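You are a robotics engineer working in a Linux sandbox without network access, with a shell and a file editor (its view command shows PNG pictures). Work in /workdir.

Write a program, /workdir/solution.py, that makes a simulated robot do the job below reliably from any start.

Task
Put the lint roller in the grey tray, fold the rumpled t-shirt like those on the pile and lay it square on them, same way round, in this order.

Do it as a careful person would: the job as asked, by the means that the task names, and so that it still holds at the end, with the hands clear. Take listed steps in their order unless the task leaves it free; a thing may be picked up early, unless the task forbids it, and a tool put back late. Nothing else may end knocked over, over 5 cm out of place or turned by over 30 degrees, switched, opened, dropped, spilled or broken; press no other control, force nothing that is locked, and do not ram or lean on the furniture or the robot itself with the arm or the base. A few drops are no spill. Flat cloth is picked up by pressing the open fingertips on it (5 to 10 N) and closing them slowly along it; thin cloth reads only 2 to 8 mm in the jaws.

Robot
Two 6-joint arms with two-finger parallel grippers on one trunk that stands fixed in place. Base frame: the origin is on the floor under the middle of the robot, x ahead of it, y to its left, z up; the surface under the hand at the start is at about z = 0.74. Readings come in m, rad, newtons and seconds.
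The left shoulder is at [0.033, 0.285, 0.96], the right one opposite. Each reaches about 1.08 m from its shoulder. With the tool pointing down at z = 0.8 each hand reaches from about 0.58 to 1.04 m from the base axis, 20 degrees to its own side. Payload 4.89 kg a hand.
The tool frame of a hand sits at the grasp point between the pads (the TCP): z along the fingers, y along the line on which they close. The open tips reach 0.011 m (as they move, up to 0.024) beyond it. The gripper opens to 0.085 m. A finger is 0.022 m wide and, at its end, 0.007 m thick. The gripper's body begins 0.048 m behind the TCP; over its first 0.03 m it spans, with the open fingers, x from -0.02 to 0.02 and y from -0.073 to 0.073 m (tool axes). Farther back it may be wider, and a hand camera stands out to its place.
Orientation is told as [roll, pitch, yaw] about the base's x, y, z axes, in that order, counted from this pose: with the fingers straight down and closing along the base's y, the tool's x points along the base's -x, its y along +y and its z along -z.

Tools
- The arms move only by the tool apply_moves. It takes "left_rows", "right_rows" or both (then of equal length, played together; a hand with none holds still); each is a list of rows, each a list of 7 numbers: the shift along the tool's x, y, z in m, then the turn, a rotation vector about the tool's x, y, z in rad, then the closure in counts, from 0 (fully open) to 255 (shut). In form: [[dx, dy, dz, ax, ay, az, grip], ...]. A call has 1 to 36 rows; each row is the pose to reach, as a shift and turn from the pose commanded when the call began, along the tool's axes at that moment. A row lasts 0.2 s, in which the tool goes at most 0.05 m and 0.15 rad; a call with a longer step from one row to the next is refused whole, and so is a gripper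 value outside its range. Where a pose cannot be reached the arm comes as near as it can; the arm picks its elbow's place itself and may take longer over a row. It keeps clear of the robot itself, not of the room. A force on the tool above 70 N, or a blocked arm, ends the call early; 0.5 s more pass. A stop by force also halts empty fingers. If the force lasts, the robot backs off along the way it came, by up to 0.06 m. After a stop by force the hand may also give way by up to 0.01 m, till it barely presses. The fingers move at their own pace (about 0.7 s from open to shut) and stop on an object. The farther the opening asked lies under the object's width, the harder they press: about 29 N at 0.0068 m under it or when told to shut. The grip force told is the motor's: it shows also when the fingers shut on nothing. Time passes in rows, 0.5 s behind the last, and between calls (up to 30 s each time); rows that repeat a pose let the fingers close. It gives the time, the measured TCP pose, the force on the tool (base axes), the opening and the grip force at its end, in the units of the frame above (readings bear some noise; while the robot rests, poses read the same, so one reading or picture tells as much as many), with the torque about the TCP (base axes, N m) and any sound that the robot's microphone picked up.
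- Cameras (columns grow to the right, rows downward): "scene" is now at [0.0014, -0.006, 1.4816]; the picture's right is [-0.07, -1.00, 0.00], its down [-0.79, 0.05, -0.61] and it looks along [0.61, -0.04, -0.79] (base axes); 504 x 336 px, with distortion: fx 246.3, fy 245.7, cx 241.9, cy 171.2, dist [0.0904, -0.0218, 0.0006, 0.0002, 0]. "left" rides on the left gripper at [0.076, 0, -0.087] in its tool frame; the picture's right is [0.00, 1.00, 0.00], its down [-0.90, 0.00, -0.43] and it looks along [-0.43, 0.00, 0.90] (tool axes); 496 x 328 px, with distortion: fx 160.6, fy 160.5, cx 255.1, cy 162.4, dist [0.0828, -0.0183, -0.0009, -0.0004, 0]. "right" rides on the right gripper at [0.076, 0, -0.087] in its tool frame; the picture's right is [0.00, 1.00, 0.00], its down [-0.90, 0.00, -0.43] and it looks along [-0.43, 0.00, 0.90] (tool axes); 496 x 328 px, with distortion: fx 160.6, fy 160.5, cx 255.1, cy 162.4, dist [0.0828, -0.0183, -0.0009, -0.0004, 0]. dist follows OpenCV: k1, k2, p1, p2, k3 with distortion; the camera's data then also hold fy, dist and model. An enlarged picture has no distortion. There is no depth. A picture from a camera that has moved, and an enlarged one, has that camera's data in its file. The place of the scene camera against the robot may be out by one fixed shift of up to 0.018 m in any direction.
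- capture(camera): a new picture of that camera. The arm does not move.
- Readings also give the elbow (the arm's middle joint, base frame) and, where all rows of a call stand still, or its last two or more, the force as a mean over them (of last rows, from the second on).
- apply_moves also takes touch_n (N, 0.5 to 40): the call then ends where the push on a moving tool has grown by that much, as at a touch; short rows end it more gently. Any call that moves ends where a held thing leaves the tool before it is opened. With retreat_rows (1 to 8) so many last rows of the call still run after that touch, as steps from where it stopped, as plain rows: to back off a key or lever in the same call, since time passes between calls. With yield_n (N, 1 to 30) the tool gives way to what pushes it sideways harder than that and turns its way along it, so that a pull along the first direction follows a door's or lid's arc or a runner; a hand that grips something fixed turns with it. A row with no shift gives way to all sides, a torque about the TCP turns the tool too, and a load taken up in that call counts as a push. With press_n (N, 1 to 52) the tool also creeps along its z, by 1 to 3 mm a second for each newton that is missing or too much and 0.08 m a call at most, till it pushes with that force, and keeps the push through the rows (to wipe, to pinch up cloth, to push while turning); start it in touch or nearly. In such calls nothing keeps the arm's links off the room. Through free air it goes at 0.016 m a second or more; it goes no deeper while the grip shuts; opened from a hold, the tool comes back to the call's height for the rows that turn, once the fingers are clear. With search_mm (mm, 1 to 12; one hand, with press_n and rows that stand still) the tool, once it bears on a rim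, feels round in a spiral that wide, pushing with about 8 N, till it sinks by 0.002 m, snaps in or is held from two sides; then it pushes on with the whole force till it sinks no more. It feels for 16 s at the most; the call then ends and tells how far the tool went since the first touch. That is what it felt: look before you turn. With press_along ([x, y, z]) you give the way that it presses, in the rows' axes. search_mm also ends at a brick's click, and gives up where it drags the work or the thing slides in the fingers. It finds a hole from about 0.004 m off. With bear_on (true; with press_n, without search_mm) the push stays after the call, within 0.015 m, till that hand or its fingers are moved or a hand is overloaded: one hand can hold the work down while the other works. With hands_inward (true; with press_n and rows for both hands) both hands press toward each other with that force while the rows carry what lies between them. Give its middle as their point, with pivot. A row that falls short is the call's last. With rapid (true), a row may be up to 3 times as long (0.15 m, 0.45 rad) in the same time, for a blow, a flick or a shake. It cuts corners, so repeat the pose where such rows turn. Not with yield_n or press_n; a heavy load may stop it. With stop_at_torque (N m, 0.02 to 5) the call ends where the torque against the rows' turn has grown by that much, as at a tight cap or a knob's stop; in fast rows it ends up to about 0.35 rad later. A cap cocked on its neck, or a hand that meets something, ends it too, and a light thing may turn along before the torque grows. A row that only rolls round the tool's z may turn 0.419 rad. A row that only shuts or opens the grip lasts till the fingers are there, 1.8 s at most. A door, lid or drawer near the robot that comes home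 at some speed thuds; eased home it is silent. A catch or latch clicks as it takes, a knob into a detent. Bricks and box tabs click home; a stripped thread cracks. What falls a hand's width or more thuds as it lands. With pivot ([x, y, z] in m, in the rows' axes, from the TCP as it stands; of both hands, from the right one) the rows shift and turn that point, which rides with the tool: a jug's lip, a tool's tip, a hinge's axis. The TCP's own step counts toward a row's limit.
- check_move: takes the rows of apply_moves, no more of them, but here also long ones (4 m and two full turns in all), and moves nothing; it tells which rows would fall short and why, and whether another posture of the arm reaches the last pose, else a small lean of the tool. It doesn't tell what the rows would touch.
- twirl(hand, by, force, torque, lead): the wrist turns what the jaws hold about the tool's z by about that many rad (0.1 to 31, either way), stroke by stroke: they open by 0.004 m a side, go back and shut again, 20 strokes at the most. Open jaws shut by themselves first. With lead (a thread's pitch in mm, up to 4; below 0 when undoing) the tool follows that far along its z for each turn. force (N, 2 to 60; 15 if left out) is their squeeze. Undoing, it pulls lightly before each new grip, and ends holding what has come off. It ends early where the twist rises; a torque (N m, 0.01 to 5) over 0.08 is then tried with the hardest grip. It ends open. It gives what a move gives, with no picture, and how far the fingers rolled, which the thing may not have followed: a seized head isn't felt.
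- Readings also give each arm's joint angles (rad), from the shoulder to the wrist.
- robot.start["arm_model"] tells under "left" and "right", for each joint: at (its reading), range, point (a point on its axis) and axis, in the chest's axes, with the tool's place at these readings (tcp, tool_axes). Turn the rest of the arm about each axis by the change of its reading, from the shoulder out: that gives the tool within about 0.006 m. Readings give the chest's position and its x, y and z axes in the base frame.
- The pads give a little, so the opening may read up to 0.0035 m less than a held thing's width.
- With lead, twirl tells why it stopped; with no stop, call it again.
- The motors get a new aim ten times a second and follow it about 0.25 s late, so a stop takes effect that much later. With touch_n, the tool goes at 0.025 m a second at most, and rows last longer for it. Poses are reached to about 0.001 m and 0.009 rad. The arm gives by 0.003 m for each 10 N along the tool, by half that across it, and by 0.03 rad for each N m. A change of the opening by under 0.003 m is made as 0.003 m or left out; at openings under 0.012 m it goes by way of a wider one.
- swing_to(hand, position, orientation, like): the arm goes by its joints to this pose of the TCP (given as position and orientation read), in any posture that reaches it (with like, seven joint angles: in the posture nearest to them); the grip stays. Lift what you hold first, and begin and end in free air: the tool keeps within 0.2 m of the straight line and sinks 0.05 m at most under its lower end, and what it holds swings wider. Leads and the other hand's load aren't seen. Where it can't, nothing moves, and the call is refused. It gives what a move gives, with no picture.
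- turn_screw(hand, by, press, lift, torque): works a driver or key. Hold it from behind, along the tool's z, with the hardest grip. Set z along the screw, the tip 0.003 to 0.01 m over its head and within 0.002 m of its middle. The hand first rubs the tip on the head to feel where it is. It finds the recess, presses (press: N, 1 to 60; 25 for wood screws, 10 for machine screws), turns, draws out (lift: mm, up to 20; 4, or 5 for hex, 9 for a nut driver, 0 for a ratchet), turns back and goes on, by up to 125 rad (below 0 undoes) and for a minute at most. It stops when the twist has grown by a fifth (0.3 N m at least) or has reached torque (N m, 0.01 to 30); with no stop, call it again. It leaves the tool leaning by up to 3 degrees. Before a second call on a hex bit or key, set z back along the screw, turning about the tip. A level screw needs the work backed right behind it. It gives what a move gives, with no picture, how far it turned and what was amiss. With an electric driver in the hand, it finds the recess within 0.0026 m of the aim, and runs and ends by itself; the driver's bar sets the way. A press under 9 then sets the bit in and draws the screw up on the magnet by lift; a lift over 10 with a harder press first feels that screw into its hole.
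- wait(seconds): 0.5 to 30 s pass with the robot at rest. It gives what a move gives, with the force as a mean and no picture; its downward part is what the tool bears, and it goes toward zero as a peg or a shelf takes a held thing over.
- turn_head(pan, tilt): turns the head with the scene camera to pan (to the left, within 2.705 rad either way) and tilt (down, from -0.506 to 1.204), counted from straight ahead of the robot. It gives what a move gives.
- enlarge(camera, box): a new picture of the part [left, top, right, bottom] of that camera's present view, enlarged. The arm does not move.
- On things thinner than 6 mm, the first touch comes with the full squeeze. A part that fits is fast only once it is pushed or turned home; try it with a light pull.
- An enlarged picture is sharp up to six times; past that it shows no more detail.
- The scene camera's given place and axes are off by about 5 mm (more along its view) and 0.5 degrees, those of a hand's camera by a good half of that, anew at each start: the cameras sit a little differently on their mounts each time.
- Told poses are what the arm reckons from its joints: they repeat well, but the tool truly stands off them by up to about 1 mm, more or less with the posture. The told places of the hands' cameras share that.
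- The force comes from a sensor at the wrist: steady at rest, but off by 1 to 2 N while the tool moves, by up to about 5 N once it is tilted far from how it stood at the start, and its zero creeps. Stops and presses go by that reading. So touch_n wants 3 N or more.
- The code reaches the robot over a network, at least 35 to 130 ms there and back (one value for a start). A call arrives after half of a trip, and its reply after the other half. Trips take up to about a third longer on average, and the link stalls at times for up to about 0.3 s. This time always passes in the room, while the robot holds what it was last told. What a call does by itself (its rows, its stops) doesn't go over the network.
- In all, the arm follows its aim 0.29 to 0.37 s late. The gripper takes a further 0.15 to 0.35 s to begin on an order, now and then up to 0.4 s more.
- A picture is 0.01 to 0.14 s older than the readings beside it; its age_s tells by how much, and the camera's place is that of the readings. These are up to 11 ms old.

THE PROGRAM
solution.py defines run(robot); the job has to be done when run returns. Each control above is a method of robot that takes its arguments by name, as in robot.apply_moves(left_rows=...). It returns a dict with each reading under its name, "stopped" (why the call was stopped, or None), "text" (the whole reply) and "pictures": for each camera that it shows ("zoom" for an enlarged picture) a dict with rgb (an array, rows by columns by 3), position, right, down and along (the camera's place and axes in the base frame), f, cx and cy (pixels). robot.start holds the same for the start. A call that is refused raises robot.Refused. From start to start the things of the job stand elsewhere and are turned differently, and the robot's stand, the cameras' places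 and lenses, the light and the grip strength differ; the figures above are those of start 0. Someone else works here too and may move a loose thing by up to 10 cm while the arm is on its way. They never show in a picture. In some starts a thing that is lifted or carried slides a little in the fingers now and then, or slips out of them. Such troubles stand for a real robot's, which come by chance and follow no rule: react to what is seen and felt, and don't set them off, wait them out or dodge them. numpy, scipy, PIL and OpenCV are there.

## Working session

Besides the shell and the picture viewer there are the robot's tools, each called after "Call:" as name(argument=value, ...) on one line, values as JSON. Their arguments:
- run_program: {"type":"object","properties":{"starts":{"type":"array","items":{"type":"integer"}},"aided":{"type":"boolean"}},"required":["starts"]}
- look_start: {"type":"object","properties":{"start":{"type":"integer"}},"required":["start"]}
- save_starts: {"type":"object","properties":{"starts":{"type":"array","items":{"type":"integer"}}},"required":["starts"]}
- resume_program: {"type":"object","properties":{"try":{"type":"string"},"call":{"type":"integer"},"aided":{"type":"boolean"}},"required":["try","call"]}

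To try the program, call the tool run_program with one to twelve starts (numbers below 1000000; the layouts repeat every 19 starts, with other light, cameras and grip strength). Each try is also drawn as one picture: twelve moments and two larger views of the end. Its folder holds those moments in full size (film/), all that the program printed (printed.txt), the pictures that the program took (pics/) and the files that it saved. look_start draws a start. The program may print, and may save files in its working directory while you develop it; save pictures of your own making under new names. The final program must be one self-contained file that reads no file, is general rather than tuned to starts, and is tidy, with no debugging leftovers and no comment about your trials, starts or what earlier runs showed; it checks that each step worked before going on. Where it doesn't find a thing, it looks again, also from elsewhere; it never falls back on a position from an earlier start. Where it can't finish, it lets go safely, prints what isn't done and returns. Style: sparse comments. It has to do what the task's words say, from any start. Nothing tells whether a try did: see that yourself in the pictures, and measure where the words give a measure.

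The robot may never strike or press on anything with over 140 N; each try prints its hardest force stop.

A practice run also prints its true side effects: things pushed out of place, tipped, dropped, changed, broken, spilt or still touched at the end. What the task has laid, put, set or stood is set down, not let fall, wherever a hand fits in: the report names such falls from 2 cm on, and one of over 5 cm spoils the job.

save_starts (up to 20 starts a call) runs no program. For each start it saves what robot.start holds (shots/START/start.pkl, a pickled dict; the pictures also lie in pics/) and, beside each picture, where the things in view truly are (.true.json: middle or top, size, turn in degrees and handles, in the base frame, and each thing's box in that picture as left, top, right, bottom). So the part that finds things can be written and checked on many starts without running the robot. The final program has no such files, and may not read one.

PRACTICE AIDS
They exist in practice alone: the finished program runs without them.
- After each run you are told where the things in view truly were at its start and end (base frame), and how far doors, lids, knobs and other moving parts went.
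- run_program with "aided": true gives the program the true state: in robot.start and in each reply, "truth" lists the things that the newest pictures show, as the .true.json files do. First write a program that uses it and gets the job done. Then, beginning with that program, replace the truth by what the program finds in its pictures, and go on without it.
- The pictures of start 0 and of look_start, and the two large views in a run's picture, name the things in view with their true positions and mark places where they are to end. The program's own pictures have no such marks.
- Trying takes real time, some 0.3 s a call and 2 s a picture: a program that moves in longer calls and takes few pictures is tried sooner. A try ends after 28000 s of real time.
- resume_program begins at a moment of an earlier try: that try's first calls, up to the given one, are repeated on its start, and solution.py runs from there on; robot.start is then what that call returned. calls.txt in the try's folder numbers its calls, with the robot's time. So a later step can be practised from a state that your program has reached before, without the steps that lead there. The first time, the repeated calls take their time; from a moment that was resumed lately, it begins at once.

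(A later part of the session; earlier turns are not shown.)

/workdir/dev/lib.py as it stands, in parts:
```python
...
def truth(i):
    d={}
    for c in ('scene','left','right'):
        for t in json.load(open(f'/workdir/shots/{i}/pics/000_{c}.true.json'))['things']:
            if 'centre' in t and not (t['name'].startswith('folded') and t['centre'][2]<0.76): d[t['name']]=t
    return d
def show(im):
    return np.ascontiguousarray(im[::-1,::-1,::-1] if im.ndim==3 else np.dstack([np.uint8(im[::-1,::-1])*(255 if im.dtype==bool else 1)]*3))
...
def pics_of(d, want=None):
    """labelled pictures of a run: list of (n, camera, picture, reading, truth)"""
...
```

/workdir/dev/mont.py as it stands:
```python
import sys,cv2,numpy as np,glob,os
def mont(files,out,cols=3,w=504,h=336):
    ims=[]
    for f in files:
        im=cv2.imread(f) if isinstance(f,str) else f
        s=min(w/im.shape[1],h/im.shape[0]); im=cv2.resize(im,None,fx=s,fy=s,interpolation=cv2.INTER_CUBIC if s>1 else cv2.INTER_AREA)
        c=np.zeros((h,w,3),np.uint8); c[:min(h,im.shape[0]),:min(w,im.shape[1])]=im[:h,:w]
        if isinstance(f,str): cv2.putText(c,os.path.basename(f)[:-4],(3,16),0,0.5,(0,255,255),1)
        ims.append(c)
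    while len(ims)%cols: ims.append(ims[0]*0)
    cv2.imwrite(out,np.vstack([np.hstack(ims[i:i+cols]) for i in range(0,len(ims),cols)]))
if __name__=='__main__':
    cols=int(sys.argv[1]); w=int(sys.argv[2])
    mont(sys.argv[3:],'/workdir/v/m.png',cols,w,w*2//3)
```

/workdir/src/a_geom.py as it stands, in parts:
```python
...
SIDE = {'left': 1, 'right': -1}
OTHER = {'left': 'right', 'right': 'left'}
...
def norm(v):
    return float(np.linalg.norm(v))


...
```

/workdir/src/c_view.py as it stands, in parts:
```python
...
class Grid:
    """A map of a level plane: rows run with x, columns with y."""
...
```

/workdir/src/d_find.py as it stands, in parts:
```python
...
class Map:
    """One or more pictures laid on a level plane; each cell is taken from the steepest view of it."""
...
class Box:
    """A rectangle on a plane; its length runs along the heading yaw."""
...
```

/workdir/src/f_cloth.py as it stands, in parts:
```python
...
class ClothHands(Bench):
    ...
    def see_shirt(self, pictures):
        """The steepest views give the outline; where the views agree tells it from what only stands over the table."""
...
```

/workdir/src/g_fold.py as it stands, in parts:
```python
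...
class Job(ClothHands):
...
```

```bash
cd /workdir; python3 dev/t34.py 024 | cut -c1-170; echo; python3 dev/t34.py 022 023 024 | grep "^('" | cut -c1-100
```

```text
('all', 'g<3.4', 'hi') [16, 3]
('all', 'g<3.4', 'lo') [5, 1]
('all', 'g<4', 'hi') [12, 5]
('all', 'g<4', 'lo') [9, 1]
('all', 'g<5', 'hi') [2, 0]
('all', 'g<5', 'lo') [58, 2]
('all', 'g>5', 'hi') [6, 2]
('all', 'g>5', 'lo') [62, 3]
('first', '', '') [23, 3]
('first', 'g<3.4', 'lo') [1, 1]
('first', 'g<4', 'hi') [1, 0]
('first', 'g<4', 'lo') [1, 0]
('first', 'g<5', 'lo') [4, 0]
('first', 'g>5', 'hi') [2, 1]
('first', 'g>5', 'lo') [14, 1]
('fold', '', '') [18, 2]
('fold', 'g>5', 'hi') [2, 1]
('fold', 'g>5', 'lo') [16, 1]
('halve', '', '') [20, 2]
('halve', 'g<3.4', 'hi') [1, 1]
('halve', 'g<4', 'hi') [3, 0]
('halve', 'g<4', 'lo') [4, 1]
('halve', 'g<5', 'lo') [9, 0]
('halve', 'g>5', 'lo') [3, 0]
('low', '', '') [69, 10]
('low', 'g<3.4', 'hi') [8, 2]
('low', 'g<3.4', 'lo') [1, 0]
('low', 'g<4', 'hi') [6, 5]
('low', 'g<4', 'lo') [1, 0]
('low', 'g<5', 'hi') [1, 0]
('low', 'g<5', 'lo') [24, 2]
('low', 'g>5', 'hi') [2, 0]
('low', 'g>5', 'lo') [26, 1]
('turn', '', '') [40, 0]
('turn', 'g<3.4', 'hi') [7, 0]
('turn', 'g<3.4', 'lo') [3, 0]
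('turn', 'g<4', 'hi') [2, 0]
('turn', 'g<4', 'lo') [3, 0]
('turn', 'g<5', 'hi') [1, 0]
('turn', 'g<5', 'lo') [21, 0]
('turn', 'g>5', 'lo') [3, 0]
024_start1020 84 low right 0.711 0.008 push 5.9 -4.585 grip 3.6 27.5 0 (3.1, 40.2) (3.1, 40.2) 4 row 10 
024_start1021 40 first right 0.526 0.007 push 5.0 4.125 grip 6.8 10.5 0 (6.8, 11.0) (5.0, 6.3) 14 row 1 (
024_start1021 163 halve left 0.989 -0.029 push 7.7 -0.105 grip 3.6 6.9 0 (3.6, 6.6) (6.5, 1.0) 9 nd does
024_start1022 159 halve right 0.6 0.161 push 7.0 -1.855 grip 3.6 33.8 0 (3.2, 33.7) (3.2, 33.7) 6 row 19 
024_start1022 215 low right 0.761 0.095 push 7.0 -0.35 grip 4.3 27.3 0 (5.0, 9.5) (4.0, 4.0) 24 row 12 
024_start1025 197 halve right 0.941 0.016 push 5.9 -1.435 grip 3.0 21.2 0 None None 2 row 1 (
024_start1026 204 fold left 0.734 0.243 push 5.4 0.53 grip 6.1 28.2 0 (6.1, 28.2) (6.1, 28.2) 4 row 28 
024_start1026 234 first left 0.515 0.121 push 6.0 17.96 grip 6.8 25.4 0 (6.8, 25.1) (5.4, 9.0) 17 row 1 (
024_start1027 48 low left 0.765 -0.087 push 4.9 -1.085 grip 4.5 14.8 0 (4.5, 14.6) (3.9, 14.1) 16 row 27 
024_start1027 74 first left 0.753 0.0 push 5.9 -0.575 grip 3.6 40.8 0 (2.8, 2.5) (2.5, 1.2) 4 nd does
024_start1027 96 low left 0.773 -0.123 push 5.0 -1.05 grip 3.6 40.9 0 (3.6, 41.1) (3.1, 40.9) 22 row 9 (
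024_start1027 127 low left 0.784 0.092 push 5.9 -2.1 grip 3.6 40.9 0 (3.6, 40.7) (3.6, 40.4) 34 row 12 
024_start1027 310 fold left 0.903 0.193 push 6.5 0.145 grip 7.3 6.7 0 (6.7, 6.0) (6.7, 6.0) 4 row 18 
024_start1032 70 low right 0.642 0.061 push 4.9 -1.085 grip 3.2 28.3 0 (3.2, 27.8) (3.2, 27.8) 3 row 3 (
024_start1032 82 low right 0.616 0.037 push 5.9 -2.45 grip 3.5 26.1 0 (3.5, 26.3) (3.2, 25.9) 26 row 7 (
024_start1035 55 low right 0.508 0.398 push 4.6 -3.045 grip 4.3 5.8 0 (4.3, 5.8) (4.0, 3.8) 28 row 1 (
024_start1035 92 low right 0.565 0.19 push 5.9 -2.765 grip 3.6 39.4 0 (3.6, 40.1) (3.6, 40.1) 4 row 10 
024_start1035 159 low right 0.723 0.249 push 5.7 -2.345 grip 3.6 40.1 0 (3.6, 40.1) (3.6, 39.9) 16 row 17 

('all', 'g<3.4', 'hi') [66, 9]
('all', 'g<3.4', 'lo') [18, 2]
('all', 'g<4', 'hi') [62, 9]
('all', 'g<4', 'lo') [59, 3]
('all', 'g<5', 'hi') [6, 0]
('all', 'g<5', 'lo') [227, 5]
('all', 'g>5', 'hi') [21, 2]
('all', 'g>5', 'lo') [214, 9]
('first', '', '') [101, 8]
('first', 'g<3.4', 'hi') [4, 1]
('first', 'g<3.4', 'lo') [2, 1]
('first', 'g<4', 'hi') [3, 0]
('first', 'g<4', 'lo') [10, 0]
('first', 'g<5', 'hi') [1, 0]
('first', 'g<5', 'lo') [23, 0]
('first', 'g>5', 'hi') [4, 1]
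('first', 'g>5', 'lo') [54, 5]
('fold', '', '') [38, 2]
('fold', 'g<5', 'lo') [1, 0]
('fold', 'g>5', 'hi') [3, 1]
('fold', 'g>5', 'lo') [34, 1]
('halve', '', '') [58, 5]
('halve', 'g<3.4', 'hi') [6, 4]
('halve', 'g<3.4', 'lo') [1, 0]
('halve', 'g<4', 'hi') [12, 0]
('halve', 'g<4', 'lo') [5, 1]
('halve', 'g<5', 'hi') [1, 0]
('halve', 'g<5', 'lo') [24, 0]
('halve', 'g>5', 'hi') [1, 0]
('halve', 'g>5', 'lo') [8, 0]
('low', '', '') [211, 14]
('low', 'g<3.4', 'hi') [17, 2]
('low', 'g<3.4', 'lo') [2, 0]
('low', 'g<4', 'hi') [22, 8]
('low', 'g<4', 'lo') [11, 0]
('low', 'g<5', 'hi') [2, 0]
('low', 'g<5', 'lo') [65, 2]
('low', 'g>5', 'hi') [11, 0]
('low', 'g>5', 'lo') [81, 2]
('turn', '', '') [265, 10]
('turn', 'g<3.4', 'hi') [39, 2]
('turn', 'g<3.4', 'lo') [13, 1]
('turn', 'g<4', 'hi') [25, 1]
('turn', 'g<4', 'lo') [33, 2]
('turn', 'g<5', 'hi') [2, 0]
('turn', 'g<5', 'lo') [114, 3]
('turn', 'g>5', 'hi') [2, 0]
('turn', 'g>5', 'lo') [37, 1]
```

```bash
cd /workdir; cat dev/t33.py | head -40; cat dev/t36.py | head -40; ls runs/024_start1028/pics | head -30
```

```text
"""trail pictures with grip and the width that followed"""
exec(open('/workdir/dev/lib.py').read())
import re
ims=[]
for d in sys.argv[2:]:
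    num=int(d.split('start')[1]); tx,ty=truth(num%19)['grey tray']['centre'][:2]; n=0; cur=None; items=[]
    for l in open(d+'/log.txt'):
        m=re.match(r'(\d+) \w+ r',l)
        if m: n=int(m[1])
        if l.startswith('# hang'): cur=dict(n=n+2,grip=None,w=None,st=''); items.append(cur)
        if cur and l.startswith('# pinch') and cur['grip'] is None:
            cur['grip']=[float(x) for x in re.findall(r'-?\d+\.\d+',l)[:2]]; cur['h']=l[9]
        if cur and l.startswith('# taut'): cur['w']=l.split()[2]
        if cur and l.startswith('# state'): cur['st']='X' if 'None' in l or '0.000]' in l else 'OK'; cur=None
    P={p[0]:p for p in pics_of(d,{i['n'] for i in items})}
    for i in items:
        if i['n'] not in P or i['grip'] is None: continue
        c=np.array(i['grip']); s=1 if i['h']=='l' else -1
        g=Grid(c-(.2,.2+.1*s),c+(.2,.2-.1*s),.0016); im=show(Map(g,[P[i['n']][2]],.746).rgb)
        cv2.circle(im,tuple(np.int32(np.array(g.shape[::-1])-1-g.pixels(c))),4,(0,0,255),-1)
        cv2.putText(im,'%d/%d %s %s %s'%(num,i['n'],i['h'],i['w'],i['st']),(2,14),0,.5,(0,255,255),1); ims.append(im)
k=int(sys.argv[1]); print(len(ims)); mont(ims[32*k:32*k+32],'v/m.png',8,245,245)
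"""trail pictures with grip and the width that followed"""
exec(open('/workdir/dev/lib.py').read())
import re
ims=[]
for d in sys.argv[2:]:
    num=int(d.split('start')[1]); tx,ty=truth(num%19)['grey tray']['centre'][:2]; n=0; cur=None; items=[]
    for l in open(d+'/log.txt'):
        m=re.match(r'(\d+) \w+ r',l)
        if m: n=int(m[1])
        if l.startswith('# hang'): cur=dict(n=n+2,grip=None,w=None,st=''); items.append(cur)
        if cur and l.startswith('# pinch') and cur['grip'] is None:
            cur['grip']=[float(x) for x in re.findall(r'-?\d+\.\d+',l)[:2]]; cur['h']=l[9]
        if cur and l.startswith('# taut'): cur['w']=l.split()[2]
        if cur and l.startswith('# state'): cur['st']='X' if 'None' in l or '0.000]' in l else 'OK'; cur=None
    P={p[0]:p for p in pics_of(d,{i['n'] for i in items})}
    for i in items:
        if i['n'] not in P or i['grip'] is None: continue
        c=np.array(i['grip']); s=1 if i['h']=='l' else -1
        g=Grid(c-(.16,.16+.1*s),c+(.16,.16-.1*s),.0008); im=show(Map(g,[P[i['n']][2]],.746).rgb)
        cv2.circle(im,tuple(np.int32(np.array(g.shape[::-1])-1-g.pixels(c))),4,(0,0,255),-1)
        cv2.putText(im,'%d/%d %s %s %s'%(num,i['n'],i['h'],i['w'],i['st']),(2,14),0,.5,(0,255,255),1); ims.append(im)
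k=int(sys.argv[1]); print(len(ims)); mont(ims[20*k:20*k+20],'v/m.png',5,390,390)
000_left.json
000_left.png
000_right.json
000_right.png
000_scene.json
000_scene.png
002_left.json
002_left.png
003_right.json
003_right.png
009_right.json
009_right.png
010_zoom.json
010_zoom.png
012_left.json
012_left.png
013_left.json
013_left.png
014_right.json
014_right.png
018_left.json
018_left.png
028_left.json
028_left.png
037_left.json
037_left.png
045_right.json
045_right.png
046_zoom.json
046_zoom.png
```

```bash
cd /workdir; python3 dev/t33.py 0 runs/024_start1028 runs/024_start1035 runs/024_start1025 runs/024_start1026 | tail -1
```

```text
33
```

View /workdir/v/m.png

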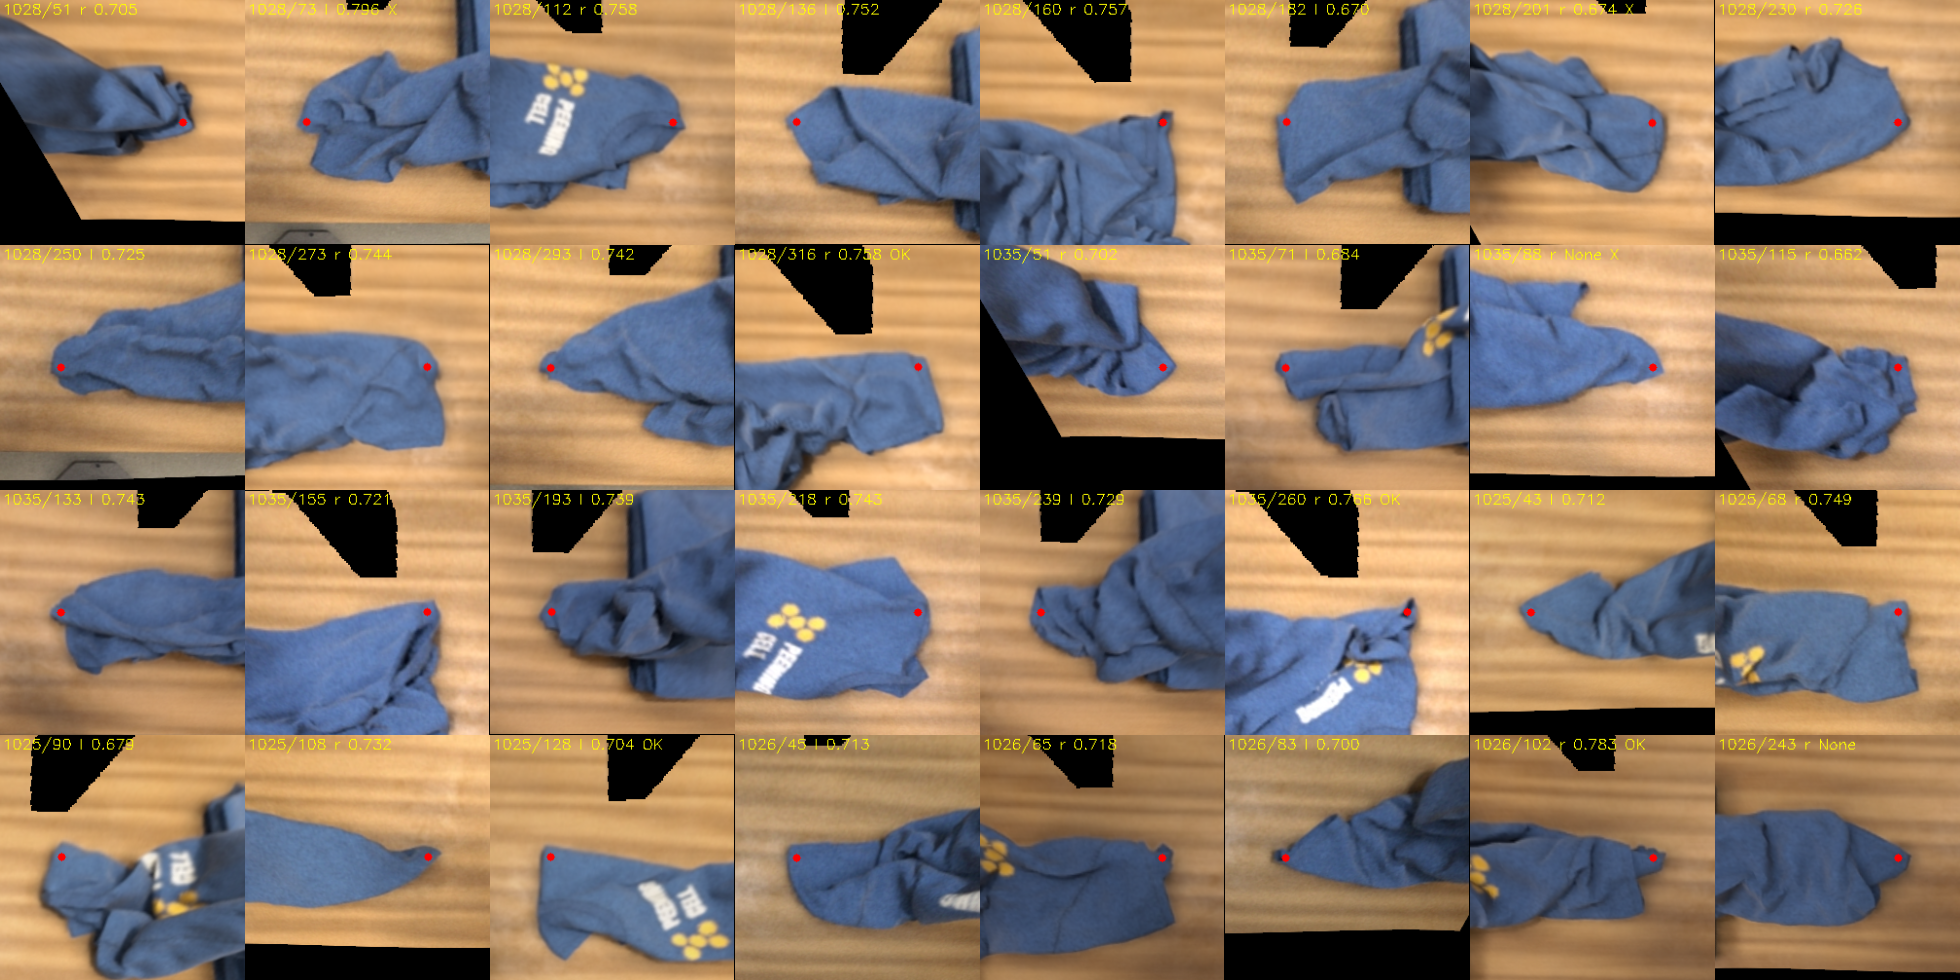

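```bash
cd /workdir; cat > dev/t39.py <<'E'
"""width chain and outcome of each shake"""
import re,glob,sys
rows=[];trans=[]
for d in sorted(sum([glob.glob(f'/workdir/runs/{r}_start*') for r in sys.argv[1:]],[])):
    num=int(d.split('start')[1]); ev=[]; w=None; mode=None
    for l in open(d+'/log.txt'):
        if l.startswith('# taut'): w=float(l.split()[2]); continue
        if l.startswith('# ') and l.split()[1] in('hang','state','TROUBLE','turn','halve','goal'):
            if w is not None: ev.append(('w',w)); w=None
            k=l.split()[1]
            if k=='state':
                m=re.match(r'# state \[\[\S+ \S+ (\S+) (\S+)\] \[(\S+) (\w+)',l)
                ev.append(('state',(float(m[1]),float(m[2]),float(m[3]),m[4][0]) if m else None))
            else: ev.append((k,l[10:40]))
    chain=[]
    for i,(k,v) in enumerate(ev):
        if k=='w' and ev[i-1][0]=='hang':
            if chain: trans.append((chain[-1],v))
            else: trans.append((0,v))
            chain.append(v)
            if i+1<len(ev) and ev[i+1][0]=='state':
                nxt=[e for e in ev[i+2:] if e[0] in('hang','halve')]
                nt=0
                for e in ev[i+2:]:
                    if e[0] in('hang','halve'): break
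                    nt+=e[0]=='turn'
                rows.append((v,d.split('/')[-1][:3],num,num%19,len(chain),ev[i+1][1],nt,nxt[0][0] if nxt else '-'))
        if k=='state': chain=[]
for r in sorted(rows): print(*r)
import numpy as np
T=np.array(trans)
for a,b in((0,.01),(.5,.69),(.69,.72),(.72,.745),(.745,.763),(.763,.9)):
    v=T[(T[:,0]>=a)&(T[:,0]<b),1]; print(a,b,len(v),np.round([np.mean(v>t) for t in(.72,.745,.762,.78)],2) if len(v) else '')
E
python3 dev/t39.py 022 023 024
```

```text
0.674 024 1028 2 5 None 0 hang
0.68 023 1009 2 4 (142.7, 0.722, 3.547, 'F') 3 halve
0.702 022 572 2 4 None 0 hang
0.704 024 1025 18 5 (121.5, 0.409, 5.308, 'T') 2 halve
0.72 022 588 18 1 (128.6, 0.613, 0.004, 'T') 2 halve
0.72 023 1016 9 1 None 0 hang
0.721 022 576 6 2 (178.4, 0.0, 0.005, 'F') 0 hang
0.722 022 579 9 1 (141.4, 0.494, 0.003, 'T') 1 hang
0.722 022 588 18 1 None 0 hang
0.723 022 582 12 1 (137.5, 0.588, 0.003, 'T') 2 halve
0.723 023 1009 2 3 None 0 -
0.724 022 579 9 1 (-153.1, 0.637, 0.005, 'F') 1 hang
0.724 022 579 9 2 (106.9, 0.531, 0.005, 'F') 1 hang
0.726 023 1008 1 1 (170.5, 0.0, 3.81, 'F') 0 -
0.727 023 1008 1 1 (-22.92, 0.0, 3.875, 'F') 0 hang
0.731 023 1010 3 1 None 0 hang
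0.731 023 1015 8 1 (129.3, 0.594, 1.363, 'T') 2 halve
0.732 023 1016 9 1 (-110.5, 0.316, 1.312, 'F') 0 hang
0.736 022 571 1 1 (-142.4, 0.647, 0.002, 'T') 1 hang
0.737 022 571 1 2 None 0 hang
0.737 023 1012 5 2 None 0 hang
0.737 023 1013 6 1 (-136.4, 0.634, 2.072, 'F') 0 -
0.739 022 580 10 1 (-1.785, 0.405, 0.005, 'F') 0 hang
0.74 023 1010 3 1 None 0 hang
0.741 023 1017 10 1 None 0 hang
0.742 022 580 10 1 (124.4, 0.4, 0.001, 'T') 2 hang
0.742 023 1012 5 1 (145.7, 0.534, 1.267, 'F') 2 hang
0.743 022 581 11 1 (-132.3, 0.566, 0.001, 'F') 4 -
0.743 022 582 12 2 (-137.7, 0.628, 0.003, 'T') 2 hang
0.745 023 1011 4 1 None 0 hang
0.746 022 586 16 1 (123.7, 0.356, 0.002, 'F') 2 halve
0.749 023 1011 4 1 None 0 hang
0.752 022 576 6 2 (-22.86, 0.0, 0.005, 'F') 0 hang
0.752 023 1008 1 3 None 0 hang
0.752 023 1010 3 1 None 0 hang
0.754 022 579 9 1 (-127.1, 0.613, 0.001, 'T') 2 hang
0.755 022 580 10 2 (176.6, 0.0, 0.005, 'F') 0 hang
0.755 023 1008 1 1 (-126.8, 0.553, 1.569, 'F') 1 hang
0.755 023 1010 3 1 None 0 hang
0.757 023 1011 4 1 None 0 hang
0.757 023 1019 12 2 (125.9, 0.562, 1.604, 'T') 2 halve
0.758 024 1028 2 5 (-108.8, 0.541, 2.399, 'F') 0 -
0.759 022 583 13 1 None 0 hang
0.76 023 1011 4 1 None 0 hang
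0.761 022 581 11 2 (133.4, 0.487, 0.003, 'F') 4 hang
0.761 023 1017 10 1 None 0 hang
0.762 022 582 12 3 (-136.9, 0.625, 0.002, 'F') 1 halve
0.762 023 1011 4 1 None 0 hang
0.762 023 1016 9 1 None 0 hang
0.763 022 572 2 4 (160.6, 0.459, 0.005, 'F') 1 hang
0.763 023 1013 6 1 None 0 hang
0.763 023 1016 9 1 (-109.9, 0.484, 3.786, 'F') 2 -
0.764 024 1032 6 2 None 0 hang
0.766 024 1035 9 4 (-123.5, 0.622, 3.924, 'T') 1 -
0.77 024 1021 14 3 (-141.3, 0.594, 1.754, 'T') 2 halve
0.77 024 1023 16 2 (130.0, 0.519, 1.726, 'T') 2 halve
0.771 022 571 1 1 (-127.0, 0.444, 0.004, 'F') 27 -
0.772 023 1013 6 1 (-135.1, 0.644, 1.588, 'F') 5 hang
0.773 022 588 18 1 (-135.4, 0.572, 0.002, 'T') 4 halve
0.774 022 580 10 1 (133.0, 0.519, 0.002, 'T') 2 hang
0.774 023 1011 4 1 None 0 hang
0.774 023 1014 7 1 (134.9, 0.662, 1.895, 'T') 2 halve
0.774 023 1019 12 2 None 0 hang
0.775 022 576 6 1 (-133.8, 0.578, 0.002, 'F') 2 -
0.776 023 1011 4 1 None 0 hang
0.776 024 1032 6 1 (134.5, 0.606, 1.113, 'F') 1 halve
0.777 022 580 10 1 (137.8, 0.597, 0.002, 'F') 4 hang
0.777 023 1008 1 5 (-138.2, 0.659, 1.809, 'T') 2 hang
0.777 023 1010 3 1 (-138.1, 0.634, 2.499, 'T') 2 halve
0.781 022 576 6 1 (-139.1, 0.544, 0.001, 'F') 3 hang
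0.781 024 1030 4 3 (-128.8, 0.631, 1.346, 'T') 2 halve
0.782 022 579 9 2 (151.3, 0.637, 0.004, 'T') 2 hang
0.782 024 1022 15 3 (137.8, 0.675, 1.66, 'T') 2 halve
0.782 024 1026 0 1 (-137.8, 0.697, 0.956, 'F') 0 -
0.783 022 574 4 2 (135.2, 0.55, 0.001, 'T') 1 hang
0.783 024 1026 0 4 (139.6, 0.672, 1.494, 'T') 2 halve
0.784 023 1013 6 1 (135.2, 0.662, 1.179, 'T') 4 hang
0.784 023 1017 10 1 (-135.3, 0.625, 3.931, 'F') 1 hang
0.784 024 1027 1 2 (140.3, 0.669, 2.445, 'T') 2 halve
0.785 023 1011 4 1 None 0 hang
0.788 022 574 4 1 (-137.9, 0.613, 0.002, 'F') 4 halve
0.788 022 583 13 1 (-128.7, 0.584, 0.002, 'F') 5 hang
0.789 022 581 11 1 (-139.3, 0.609, 0.002, 'F') 5 hang
0.79 022 583 13 4 (131.8, 0.6, 0.002, 'T') 3 hang
0.79 023 1016 9 1 (-128.9, 0.566, 1.255, 'F') 2 hang
0.792 023 1017 10 1 (-137.2, 0.669, 2.343, 'F') 3 halve
0.793 023 1018 11 2 (138.9, 0.634, 1.145, 'T') 2 halve
0.794 022 574 4 1 (138.3, 0.581, 0.003, 'T') 2 hang
0.796 024 1028 2 2 (-156.9, 0.0, 3.979, 'F') 0 hang
0.797 023 1011 4 1 (-134.0, 0.634, 1.656, 'F') 0 -
0.8 023 1012 5 2 (137.7, 0.634, 1.377, 'F') 0 -
0.8 023 1018 11 2 (-139.2, 0.641, 2.261, 'T') 2 halve
0.801 023 1016 9 2 (-126.5, 0.525, 1.012, 'F') 2 hang
0.802 022 576 6 1 (144.0, 0.562, 0.002, 'T') 2 hang
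0.803 023 1009 2 2 (-125.5, 0.631, 2.296, 'F') 2 hang
0.803 024 1022 15 1 (-137.5, 0.569, 1.09, 'F') 0 -
0.804 022 588 18 1 (130.3, 0.588, 0.001, 'T') 2 halve
0.804 023 1012 5 2 (137.5, 0.637, 1.286, 'F') 1 halve
0.805 023 1019 12 1 (-136.1, 0.616, 1.717, 'F') 1 halve
0.806 022 579 9 2 (-123.3, 0.622, 0.005, 'F') 1 hang
0.806 024 1020 13 2 (139.3, 0.662, 1.306, 'T') 2 halve
0.809 023 1012 5 3 (139.3, 0.669, 1.492, 'F') 1 halve
0.809 024 1024 17 2 (138.9, 0.628, 1.317, 'T') 2 halve
0.811 022 578 8 2 (139.3, 0.625, 0.002, 'T') 2 halve
0 0.01 114 [0.59 0.39 0.25 0.14]
0.5 0.69 32 [0.62 0.47 0.31 0.22]
0.69 0.72 30 [0.67 0.5  0.4  0.33]
0.72 0.745 12 [0.83 0.33 0.17 0.08]
0.745 0.763 8 [0.62 0.62 0.25 0.12]
0.763 0.9 0 
```

```bash
cd /workdir; cat dev/lib.py | head -60; grep -A4 "^# hang" runs/024_start1028/log.txt | cut -c1-170 | head -24
```

```text
import pickle,time,types,glob,sys,json,os
sys.path.insert(0,'/workdir/dev')
from mont import mont
for f in sorted(glob.glob('/workdir/src/*.py')): exec(compile(open(f).read(),f,'exec'))
def start(i): return pickle.load(open(f'/workdir/shots/{i}/start.pkl','rb'))
def truth(i):
    d={}
    for c in ('scene','left','right'):
        for t in json.load(open(f'/workdir/shots/{i}/pics/000_{c}.true.json'))['things']:
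            if 'centre' in t and not (t['name'].startswith('folded') and t['centre'][2]<0.76): d[t['name']]=t
    return d
def show(im):
    return np.ascontiguousarray(im[::-1,::-1,::-1] if im.ndim==3 else np.dstack([np.uint8(im[::-1,::-1])*(255 if im.dtype==bool else 1)]*3))
def note(*a):
    if a[0] not in ("truth",): print('#',*[np.round(x,3) if isinstance(x,(float,np.ndarray,np.floating)) else x for x in a])
def save(*a,**k): pass
def keep(*a,**k): pass
def replies(d):
    out=[]
    with open(d+'/replies.pkl','rb') as f:
        while True:
            try: out.append(pickle.load(f))
            except Exception: break
    return out
def pics_of(d, want=None):
    """labelled pictures of a run: list of (n, camera, picture, reading, truth)"""
    R=replies(d); st=R[0][3]; H=Hands(types.SimpleNamespace(start=st)); cast={}; out=[]
    for n,name,kw,o in R:
        if 'left_position' in o: H.now=o
        for c,p in o['pictures'].items():
            cam=kw.get('camera',c)
            if want is not None and n not in want and n>0: continue
            p=dict(p,rgb=cv2.imdecode(p['rgb'],1),doubt=float(cam=='scene')); p['hidden']=robot_mask(p,H)
            if cam not in cast: cast[cam]=colour_cast([p])
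            p['cast']=cast[cam]
            t=[t for t in o.get('truth') or [] if t['name']=='blue work t-shirt']
            out.append((n,cam,p,H.now,t[0] if t else None))
    return out
def true_pile(): return None
def true_shirt(): return None
# hang [0.617 0.048 1.575] None
50 apply23 r510 t88.5 L[0.616 0.504 1.206] F[-0.1 -0.4 -0.8] o6.1 R[0.642 0.084 1.073] F[0.8 -0.6 0.1] o85.1 
# hold {left:[6.100 6.000]}
# truth None
52 apply4 r542 t90.3 R[0.596 0.352 0.845] F[0.7 -0.5 0.4] o49.9 
--
# hang [0.552 0.304 1.580] None
72 apply26 r1242 t129.7 L[0.582 0.276 1.070] F[-0.5 0.4 -0.1] o85.1 R[0.611 -0.145 1.205] F[0.4 -0.7 -0.1] o4.5 
# hold {right:[4.500 4.100]}
# truth None
74 apply5 r1274 t131.8 L[0.578 0.176 0.843] F[-0.2 0.5 -0.4] o49.9 
--
# hang [0.607 0.055 1.581] None
111 apply23 r2214 t195.6 L[0.610 0.503 1.206] F[0.2 0.1 -0.9] o2.9 R[0.639 0.085 1.069] F[0.8 -0.4 0.2] o85.1 
# hold {left:[2.900 20.3]}
# truth None
113 apply5 r2251 t197.5 R[0.671 0.133 0.843] F[0.8 -0.4 0.3] o50.4 
--
# hang [0.550 0.305 1.579] None
135 apply25 r2988 t241.9 L[0.578 0.274 1.071] F[0.2 0.2 0.0] o85.1 R[0.610 -0.146 1.206] F[1.1 -0.3 0.0] o4.0 
# hold {right:[4.000 3.500]}
# truth None
137 apply6 r3020 t244.1 L[0.680 0.182 0.843] F[-0.2 0.7 -0.2] o49.6 
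--
```

```bash
cd /workdir; cat > dev/t40.py <<'E'
"""dataset of trail ends"""
exec(open('/workdir/dev/lib.py').read())
import re
D=[]
for d in sorted(sum([glob.glob(f'/workdir/runs/{r}_start*') for r in sys.argv[1:]],[])):
    num=int(d.split('start')[1]); tx,ty=truth(num%19)['grey tray']['centre'][:2]; n=0; cur=None; items=[]; prev=None; pile=None
    for l in open(d+'/log.txt'):
        m=re.match(r'(\d+) \w+ r',l)
        if m: n=int(m[1])
        if l.startswith('# pile'): v=[float(x) for x in re.findall(r'-?\d+\.?\d*',l)[:5]]; pile=(v[:2],v[2],v[3],np.radians(v[4]))
        if l.startswith('# hang'): prev=cur and cur['w']; cur=dict(n=n+2,grip=None,w=None,st='',prev=prev,pile=pile,num=num,hang=[float(x) for x in re.findall(r'-?\d+\.\d+',l)[:3]]); items.append(cur)
        if cur and l.startswith('# pinch') and cur['grip'] is None:
            cur['grip']=[float(x) for x in re.findall(r'-?\d+\.\d+',l)[:2]]; cur['h']='left' if l[9]=='l' else 'right'; cur['g']=re.findall(r'-?\d+\.?\d*',l)[4:6]
        if cur and l.startswith('# taut'): cur['w']=float(l.split()[2])
        if cur and l.startswith('# state'): cur['st']='X' if 'None' in l or '0.000]' in l else 'OK'; cur=None
    P={p[0]:p for p in pics_of(d,{i['n'] for i in items})}
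    for i in items:
        if i['n'] not in P or i['grip'] is None: continue
        _,cam,p,now,_=P[i['n']]; i['hand']=np.array(now[OTHER[i['h']]+'_position'])
        job=Job.__new__(Job); job.table=(tx-.215,tx+.535,ty-1.05,ty+.25); job.grid=Grid((tx-.365,ty-1.08),(tx+.535,ty+.28),.003); job.z=.74
        job.tray=Box((tx,ty+.175),.3,.127,0); job.pile=Box(*i['pile'])
        s=job.see_shirt([p])
        if s is None: continue
        i['outline']=s.outline; i['points']=np.float32(s.points)
        c=np.array(i['grip']); sg=SIDE[i['h']]
        g=Grid(c-(.2,.2+.1*sg),c+(.2,.2-.1*sg),.0013); i['im']=cv2.imencode('.jpg',show(Map(g,[p],.746).rgb))[1]; i['low']=g.low; D.append(i)
pickle.dump(D,open('/workdir/dev/trails.pkl','wb')); print(len(D))
E
python3 dev/t40.py 023 024 2>&1 | tail -3
cat > dev/t41.py <<'E'
exec(open('/workdir/dev/lib.py').read())
D=pickle.load(open('/workdir/dev/trails.pkl','rb')); ims=[]; same=[]
for i in D:
    h=OTHER[i['h']]; hp=i['hand']; o=i['outline']; ends=o[(hp[1]-o[:,1])*SIDE[h]>.1]
    old=ends[np.argmax(np.linalg.norm(ends-hp[:2],axis=1))]
    pts=i['points']; back=(pts[:,1]-old[1])*SIDE[h]
    mid=pts[(back>.08)&(back<.2)].mean(0)
    src=np.array([mid[0],old[1]+SIDE[h]*.75])
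    new=ends[np.argmax(np.linalg.norm(ends-src,axis=1))]
    if norm(new-old)<.04: same.append(i['w'] or 0); continue
    im=cv2.imdecode(i['im'],1)
    for q,c in((old,(0,0,255)),(new,(0,255,0))): cv2.circle(im,tuple(np.int32(np.array(im.shape[1::-1])-1-((q-i['low'])/.0013)[::-1])),4,c,-1)
    cv2.putText(im,'%d/%d %s<%s %s dx%.2f'%(i['num'],i['n'],i['w'],i['prev'],i['st'],mid[0]-hp[0]),(2,14),0,.5,(0,255,255),1); ims.append(im)
same=np.array(same); same=same[same>0]; print(len(same),np.mean(same>.762),len(ims)); mont(ims[:24],'v/m.png',6,307,307)
E
python3 dev/t41.py
```

```text
143
112 0.3125 21
```

View /workdir/v/m.png

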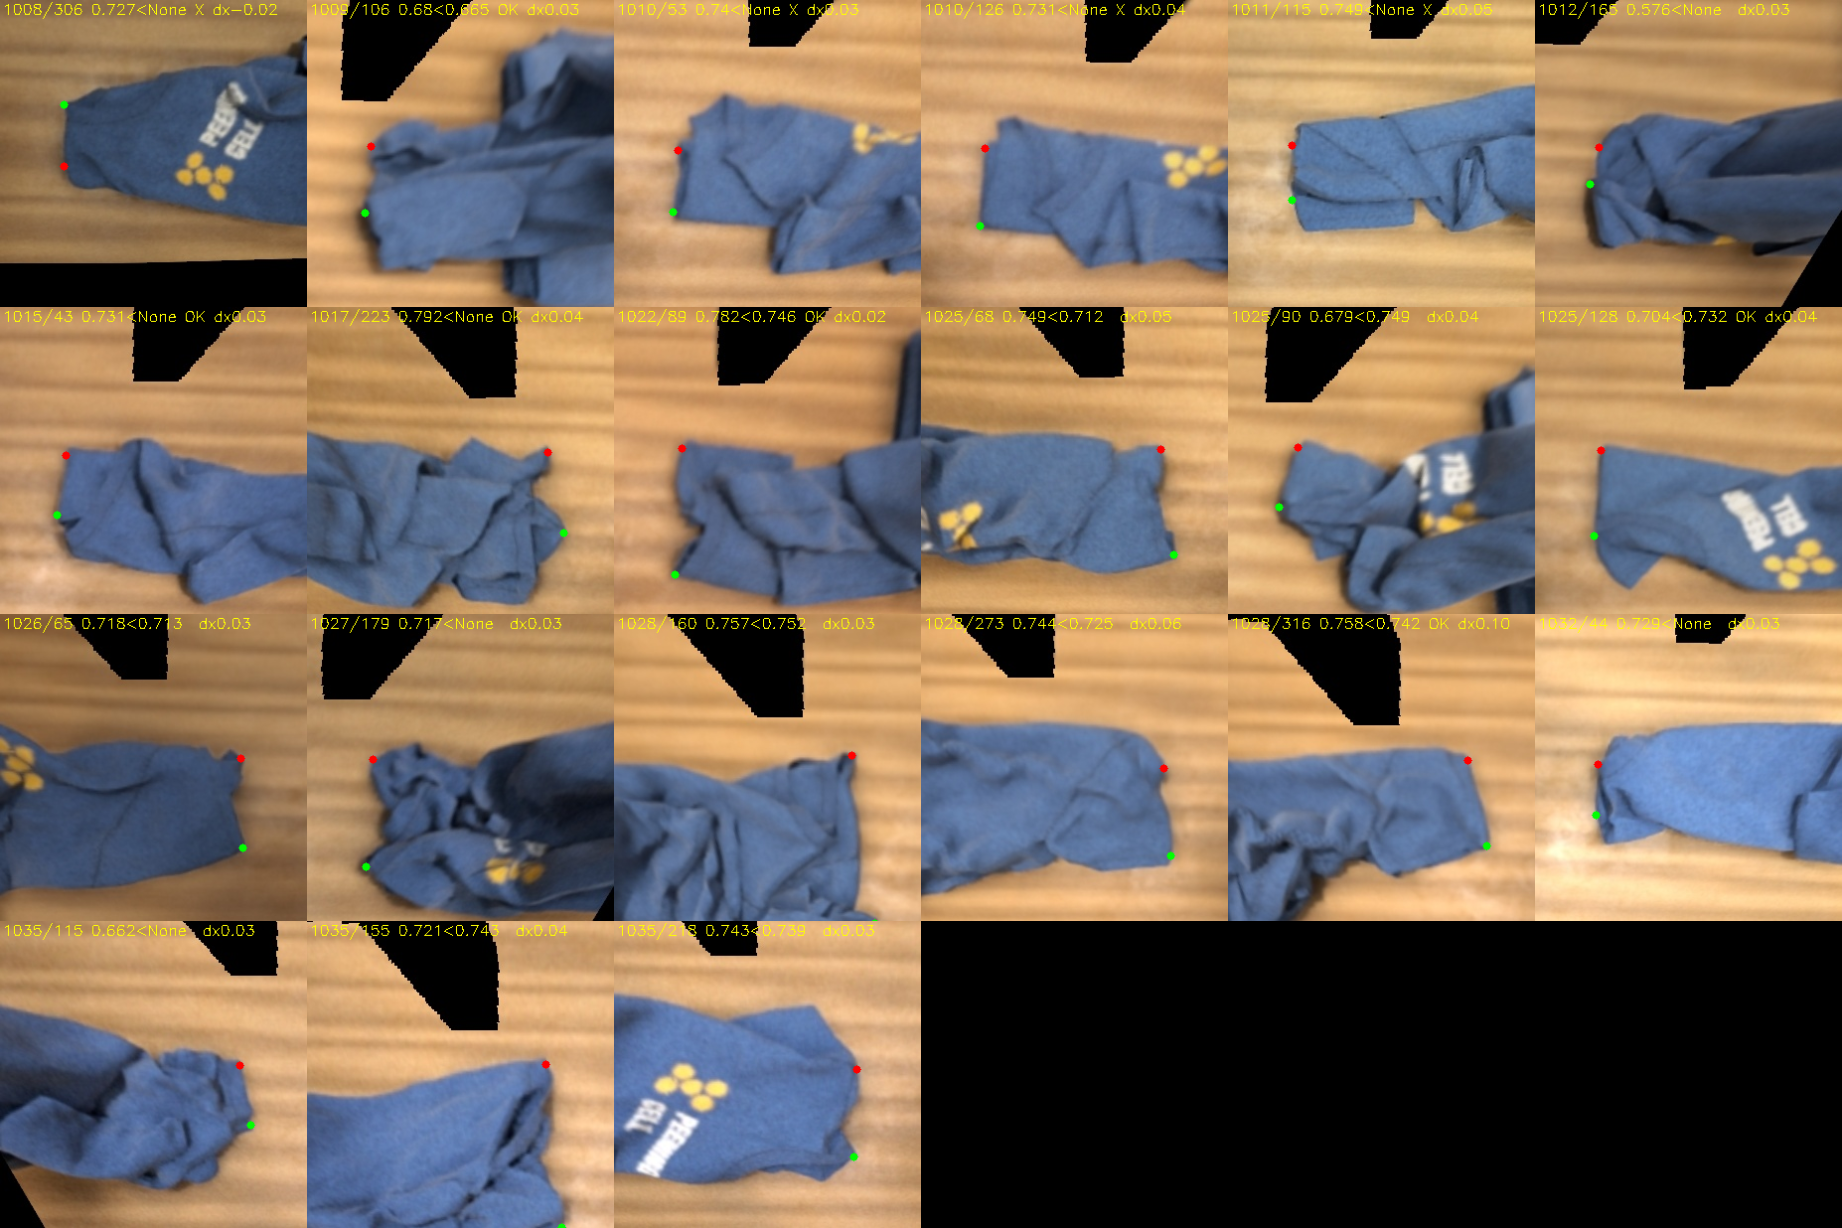

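```bash
cd /workdir; cat > dev/t42.py <<'E'
exec(open('/workdir/dev/lib.py').read())
D=pickle.load(open('/workdir/dev/trails.pkl','rb')); ims=[]
for i in D:
    h=OTHER[i['h']]; hp=i['hand']; o=i['outline']; ends=o[(hp[1]-o[:,1])*SIDE[h]>.1]
    old=ends[np.argmax(np.linalg.norm(ends-hp[:2],axis=1))]
    pts=i['points']; back=(pts[:,1]-old[1])*SIDE[h]
    mid=pts[(back>.08)&(back<.2)].mean(0)
    src=np.array([mid[0],old[1]+SIDE[h]*.75])
    new=ends[np.argmax(np.linalg.norm(ends-src,axis=1))]
    if norm(new-old)>.04 or not i['w'] or not eval(sys.argv[1],dict(w=i['w'],prev=i['prev'])): continue
    im=cv2.imdecode(i['im'],1)
    for q,c in((np.array(i['grip']),(0,0,255)),): cv2.circle(im,tuple(np.int32(np.array(im.shape[1::-1])-1-((q-i['low'])/.0013)[::-1])),3,c,-1)
    cv2.putText(im,'%d/%d %s<%s %s %.2f'%(i['num'],i['n'],i['w'],i['prev'],i['st'],(old[1]-i['hang'][1])*SIDE[h]),(2,14),0,.5,(0,255,255),1); ims.append(im)
print(len(ims)); k=int(sys.argv[2]); mont(ims[35*k:35*k+35],'v/m.png',7,280,280)
E
python3 dev/t42.py 'w<.762 and prev' 0
```

```text
28
```

View /workdir/v/m.png

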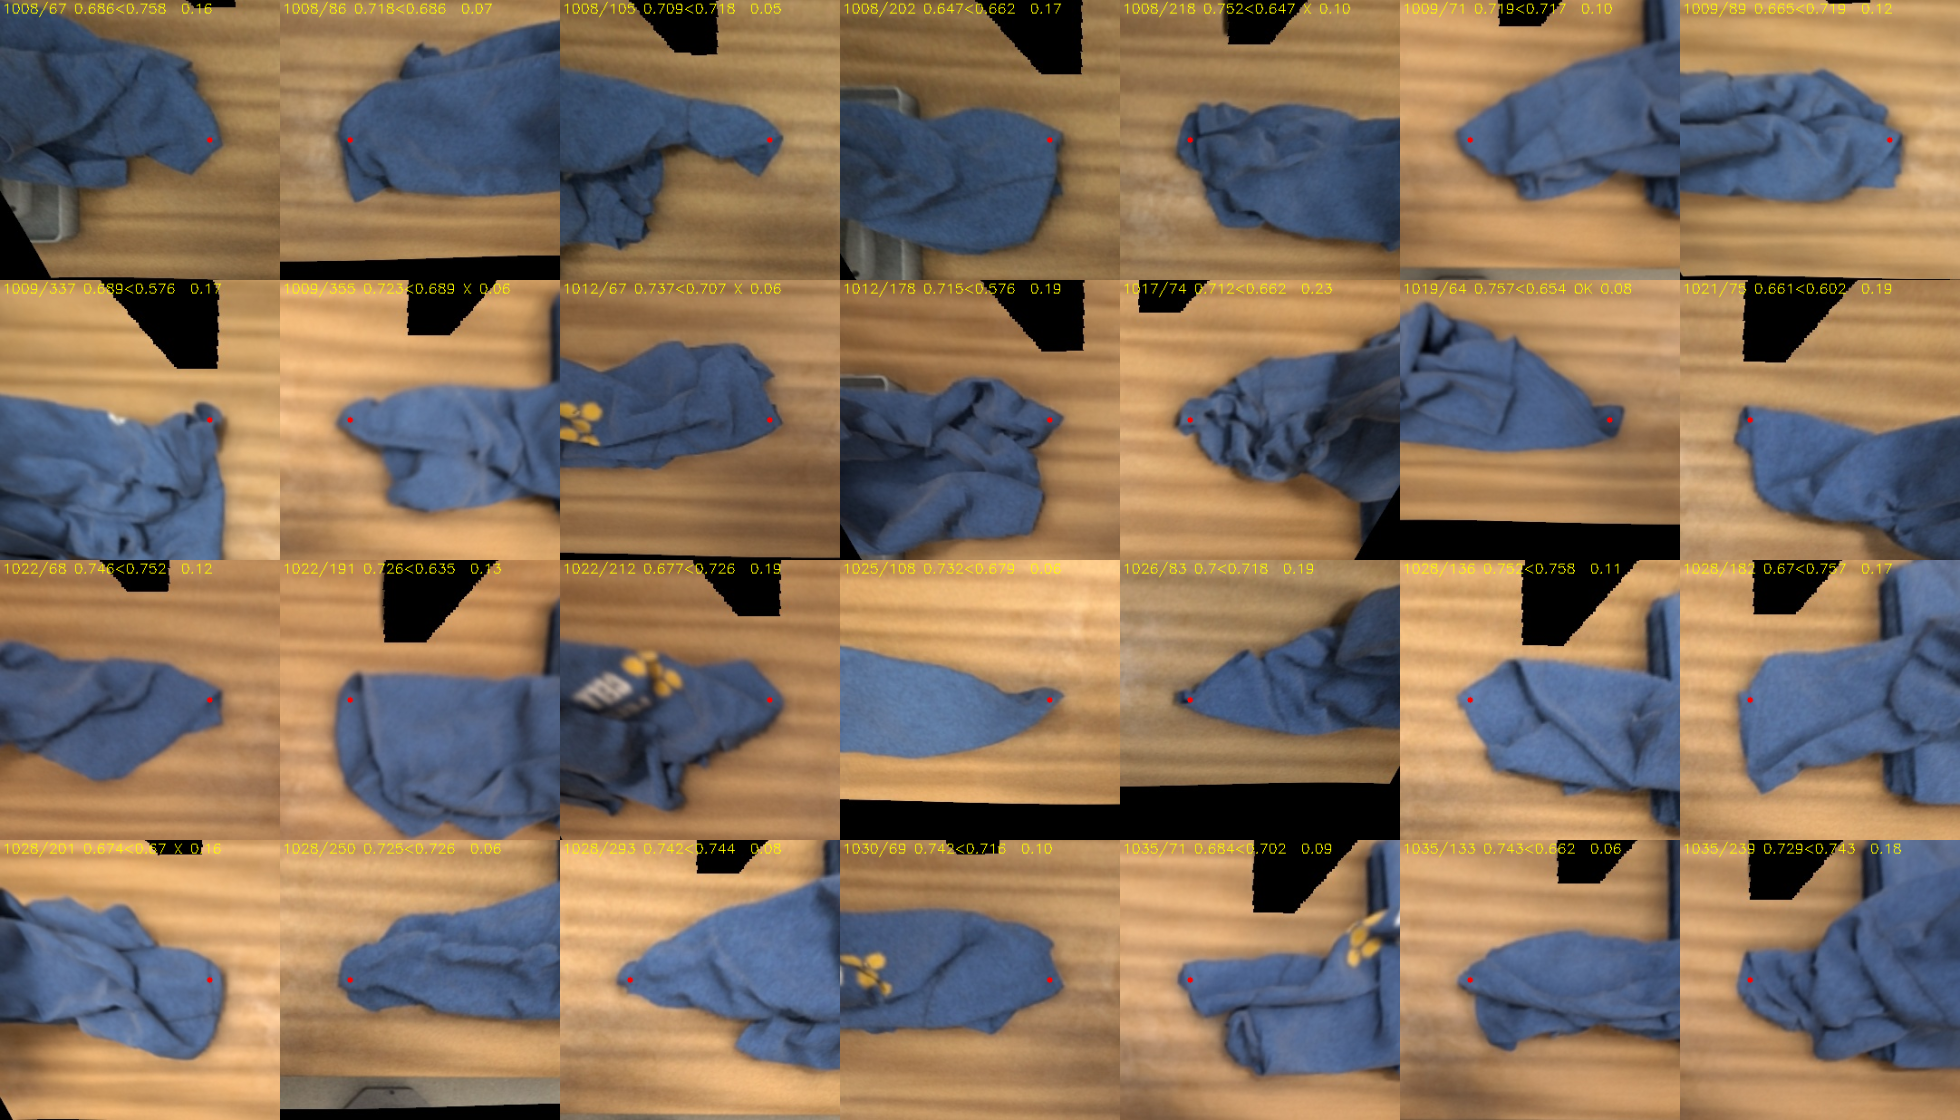

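```bash
cd /workdir; cat > dev/t43.py <<'E'
exec(open('/workdir/dev/lib.py').read())
from scipy.spatial import cKDTree
D=pickle.load(open('/workdir/dev/trails.pkl','rb')); ims=[]; K=float(sys.argv[1]); r=float(sys.argv[2])
for i in D:
    h=OTHER[i['h']]; hp=i['hand']; o=i['outline']; ends=o[(hp[1]-o[:,1])*SIDE[h]>.1]
    old=ends[np.argmax(np.linalg.norm(ends-hp[:2],axis=1))]
    pts=i['points']; back=(pts[:,1]-old[1])*SIDE[h]
    mid=pts[(back>.08)&(back<.2)].mean(0)
    src=np.array([mid[0],old[1]+SIDE[h]*.75]); dist=np.linalg.norm(ends-src,axis=1)
    new=ends[np.argmax(dist)]
    fr=cKDTree(pts).query_ball_point(ends,r,return_length=True)*.003**2/(np.pi*r*r)
    n2=ends[np.argmax(dist-K*fr)]
    if norm(new-n2)<.02: continue
    im=cv2.imdecode(i['im'],1)
    for q,c,rad in((old,(0,0,255),6),(new,(0,255,0),4),(n2,(0,255,255),4)): cv2.circle(im,tuple(np.int32(np.array(im.shape[1::-1])-1-((q-i['low'])/.0013)[::-1])),rad,c,-1)
    cv2.putText(im,'%d/%d %s<%s %s'%(i['num'],i['n'],i['w'],i['prev'],i['st']),(2,14),0,.5,(0,255,255),1); ims.append(im)
print(len(ims)); mont(ims[:42],'v/m.png',7,280,280)
E
python3 dev/t43.py 0.16 0.035
```

```text
21
```

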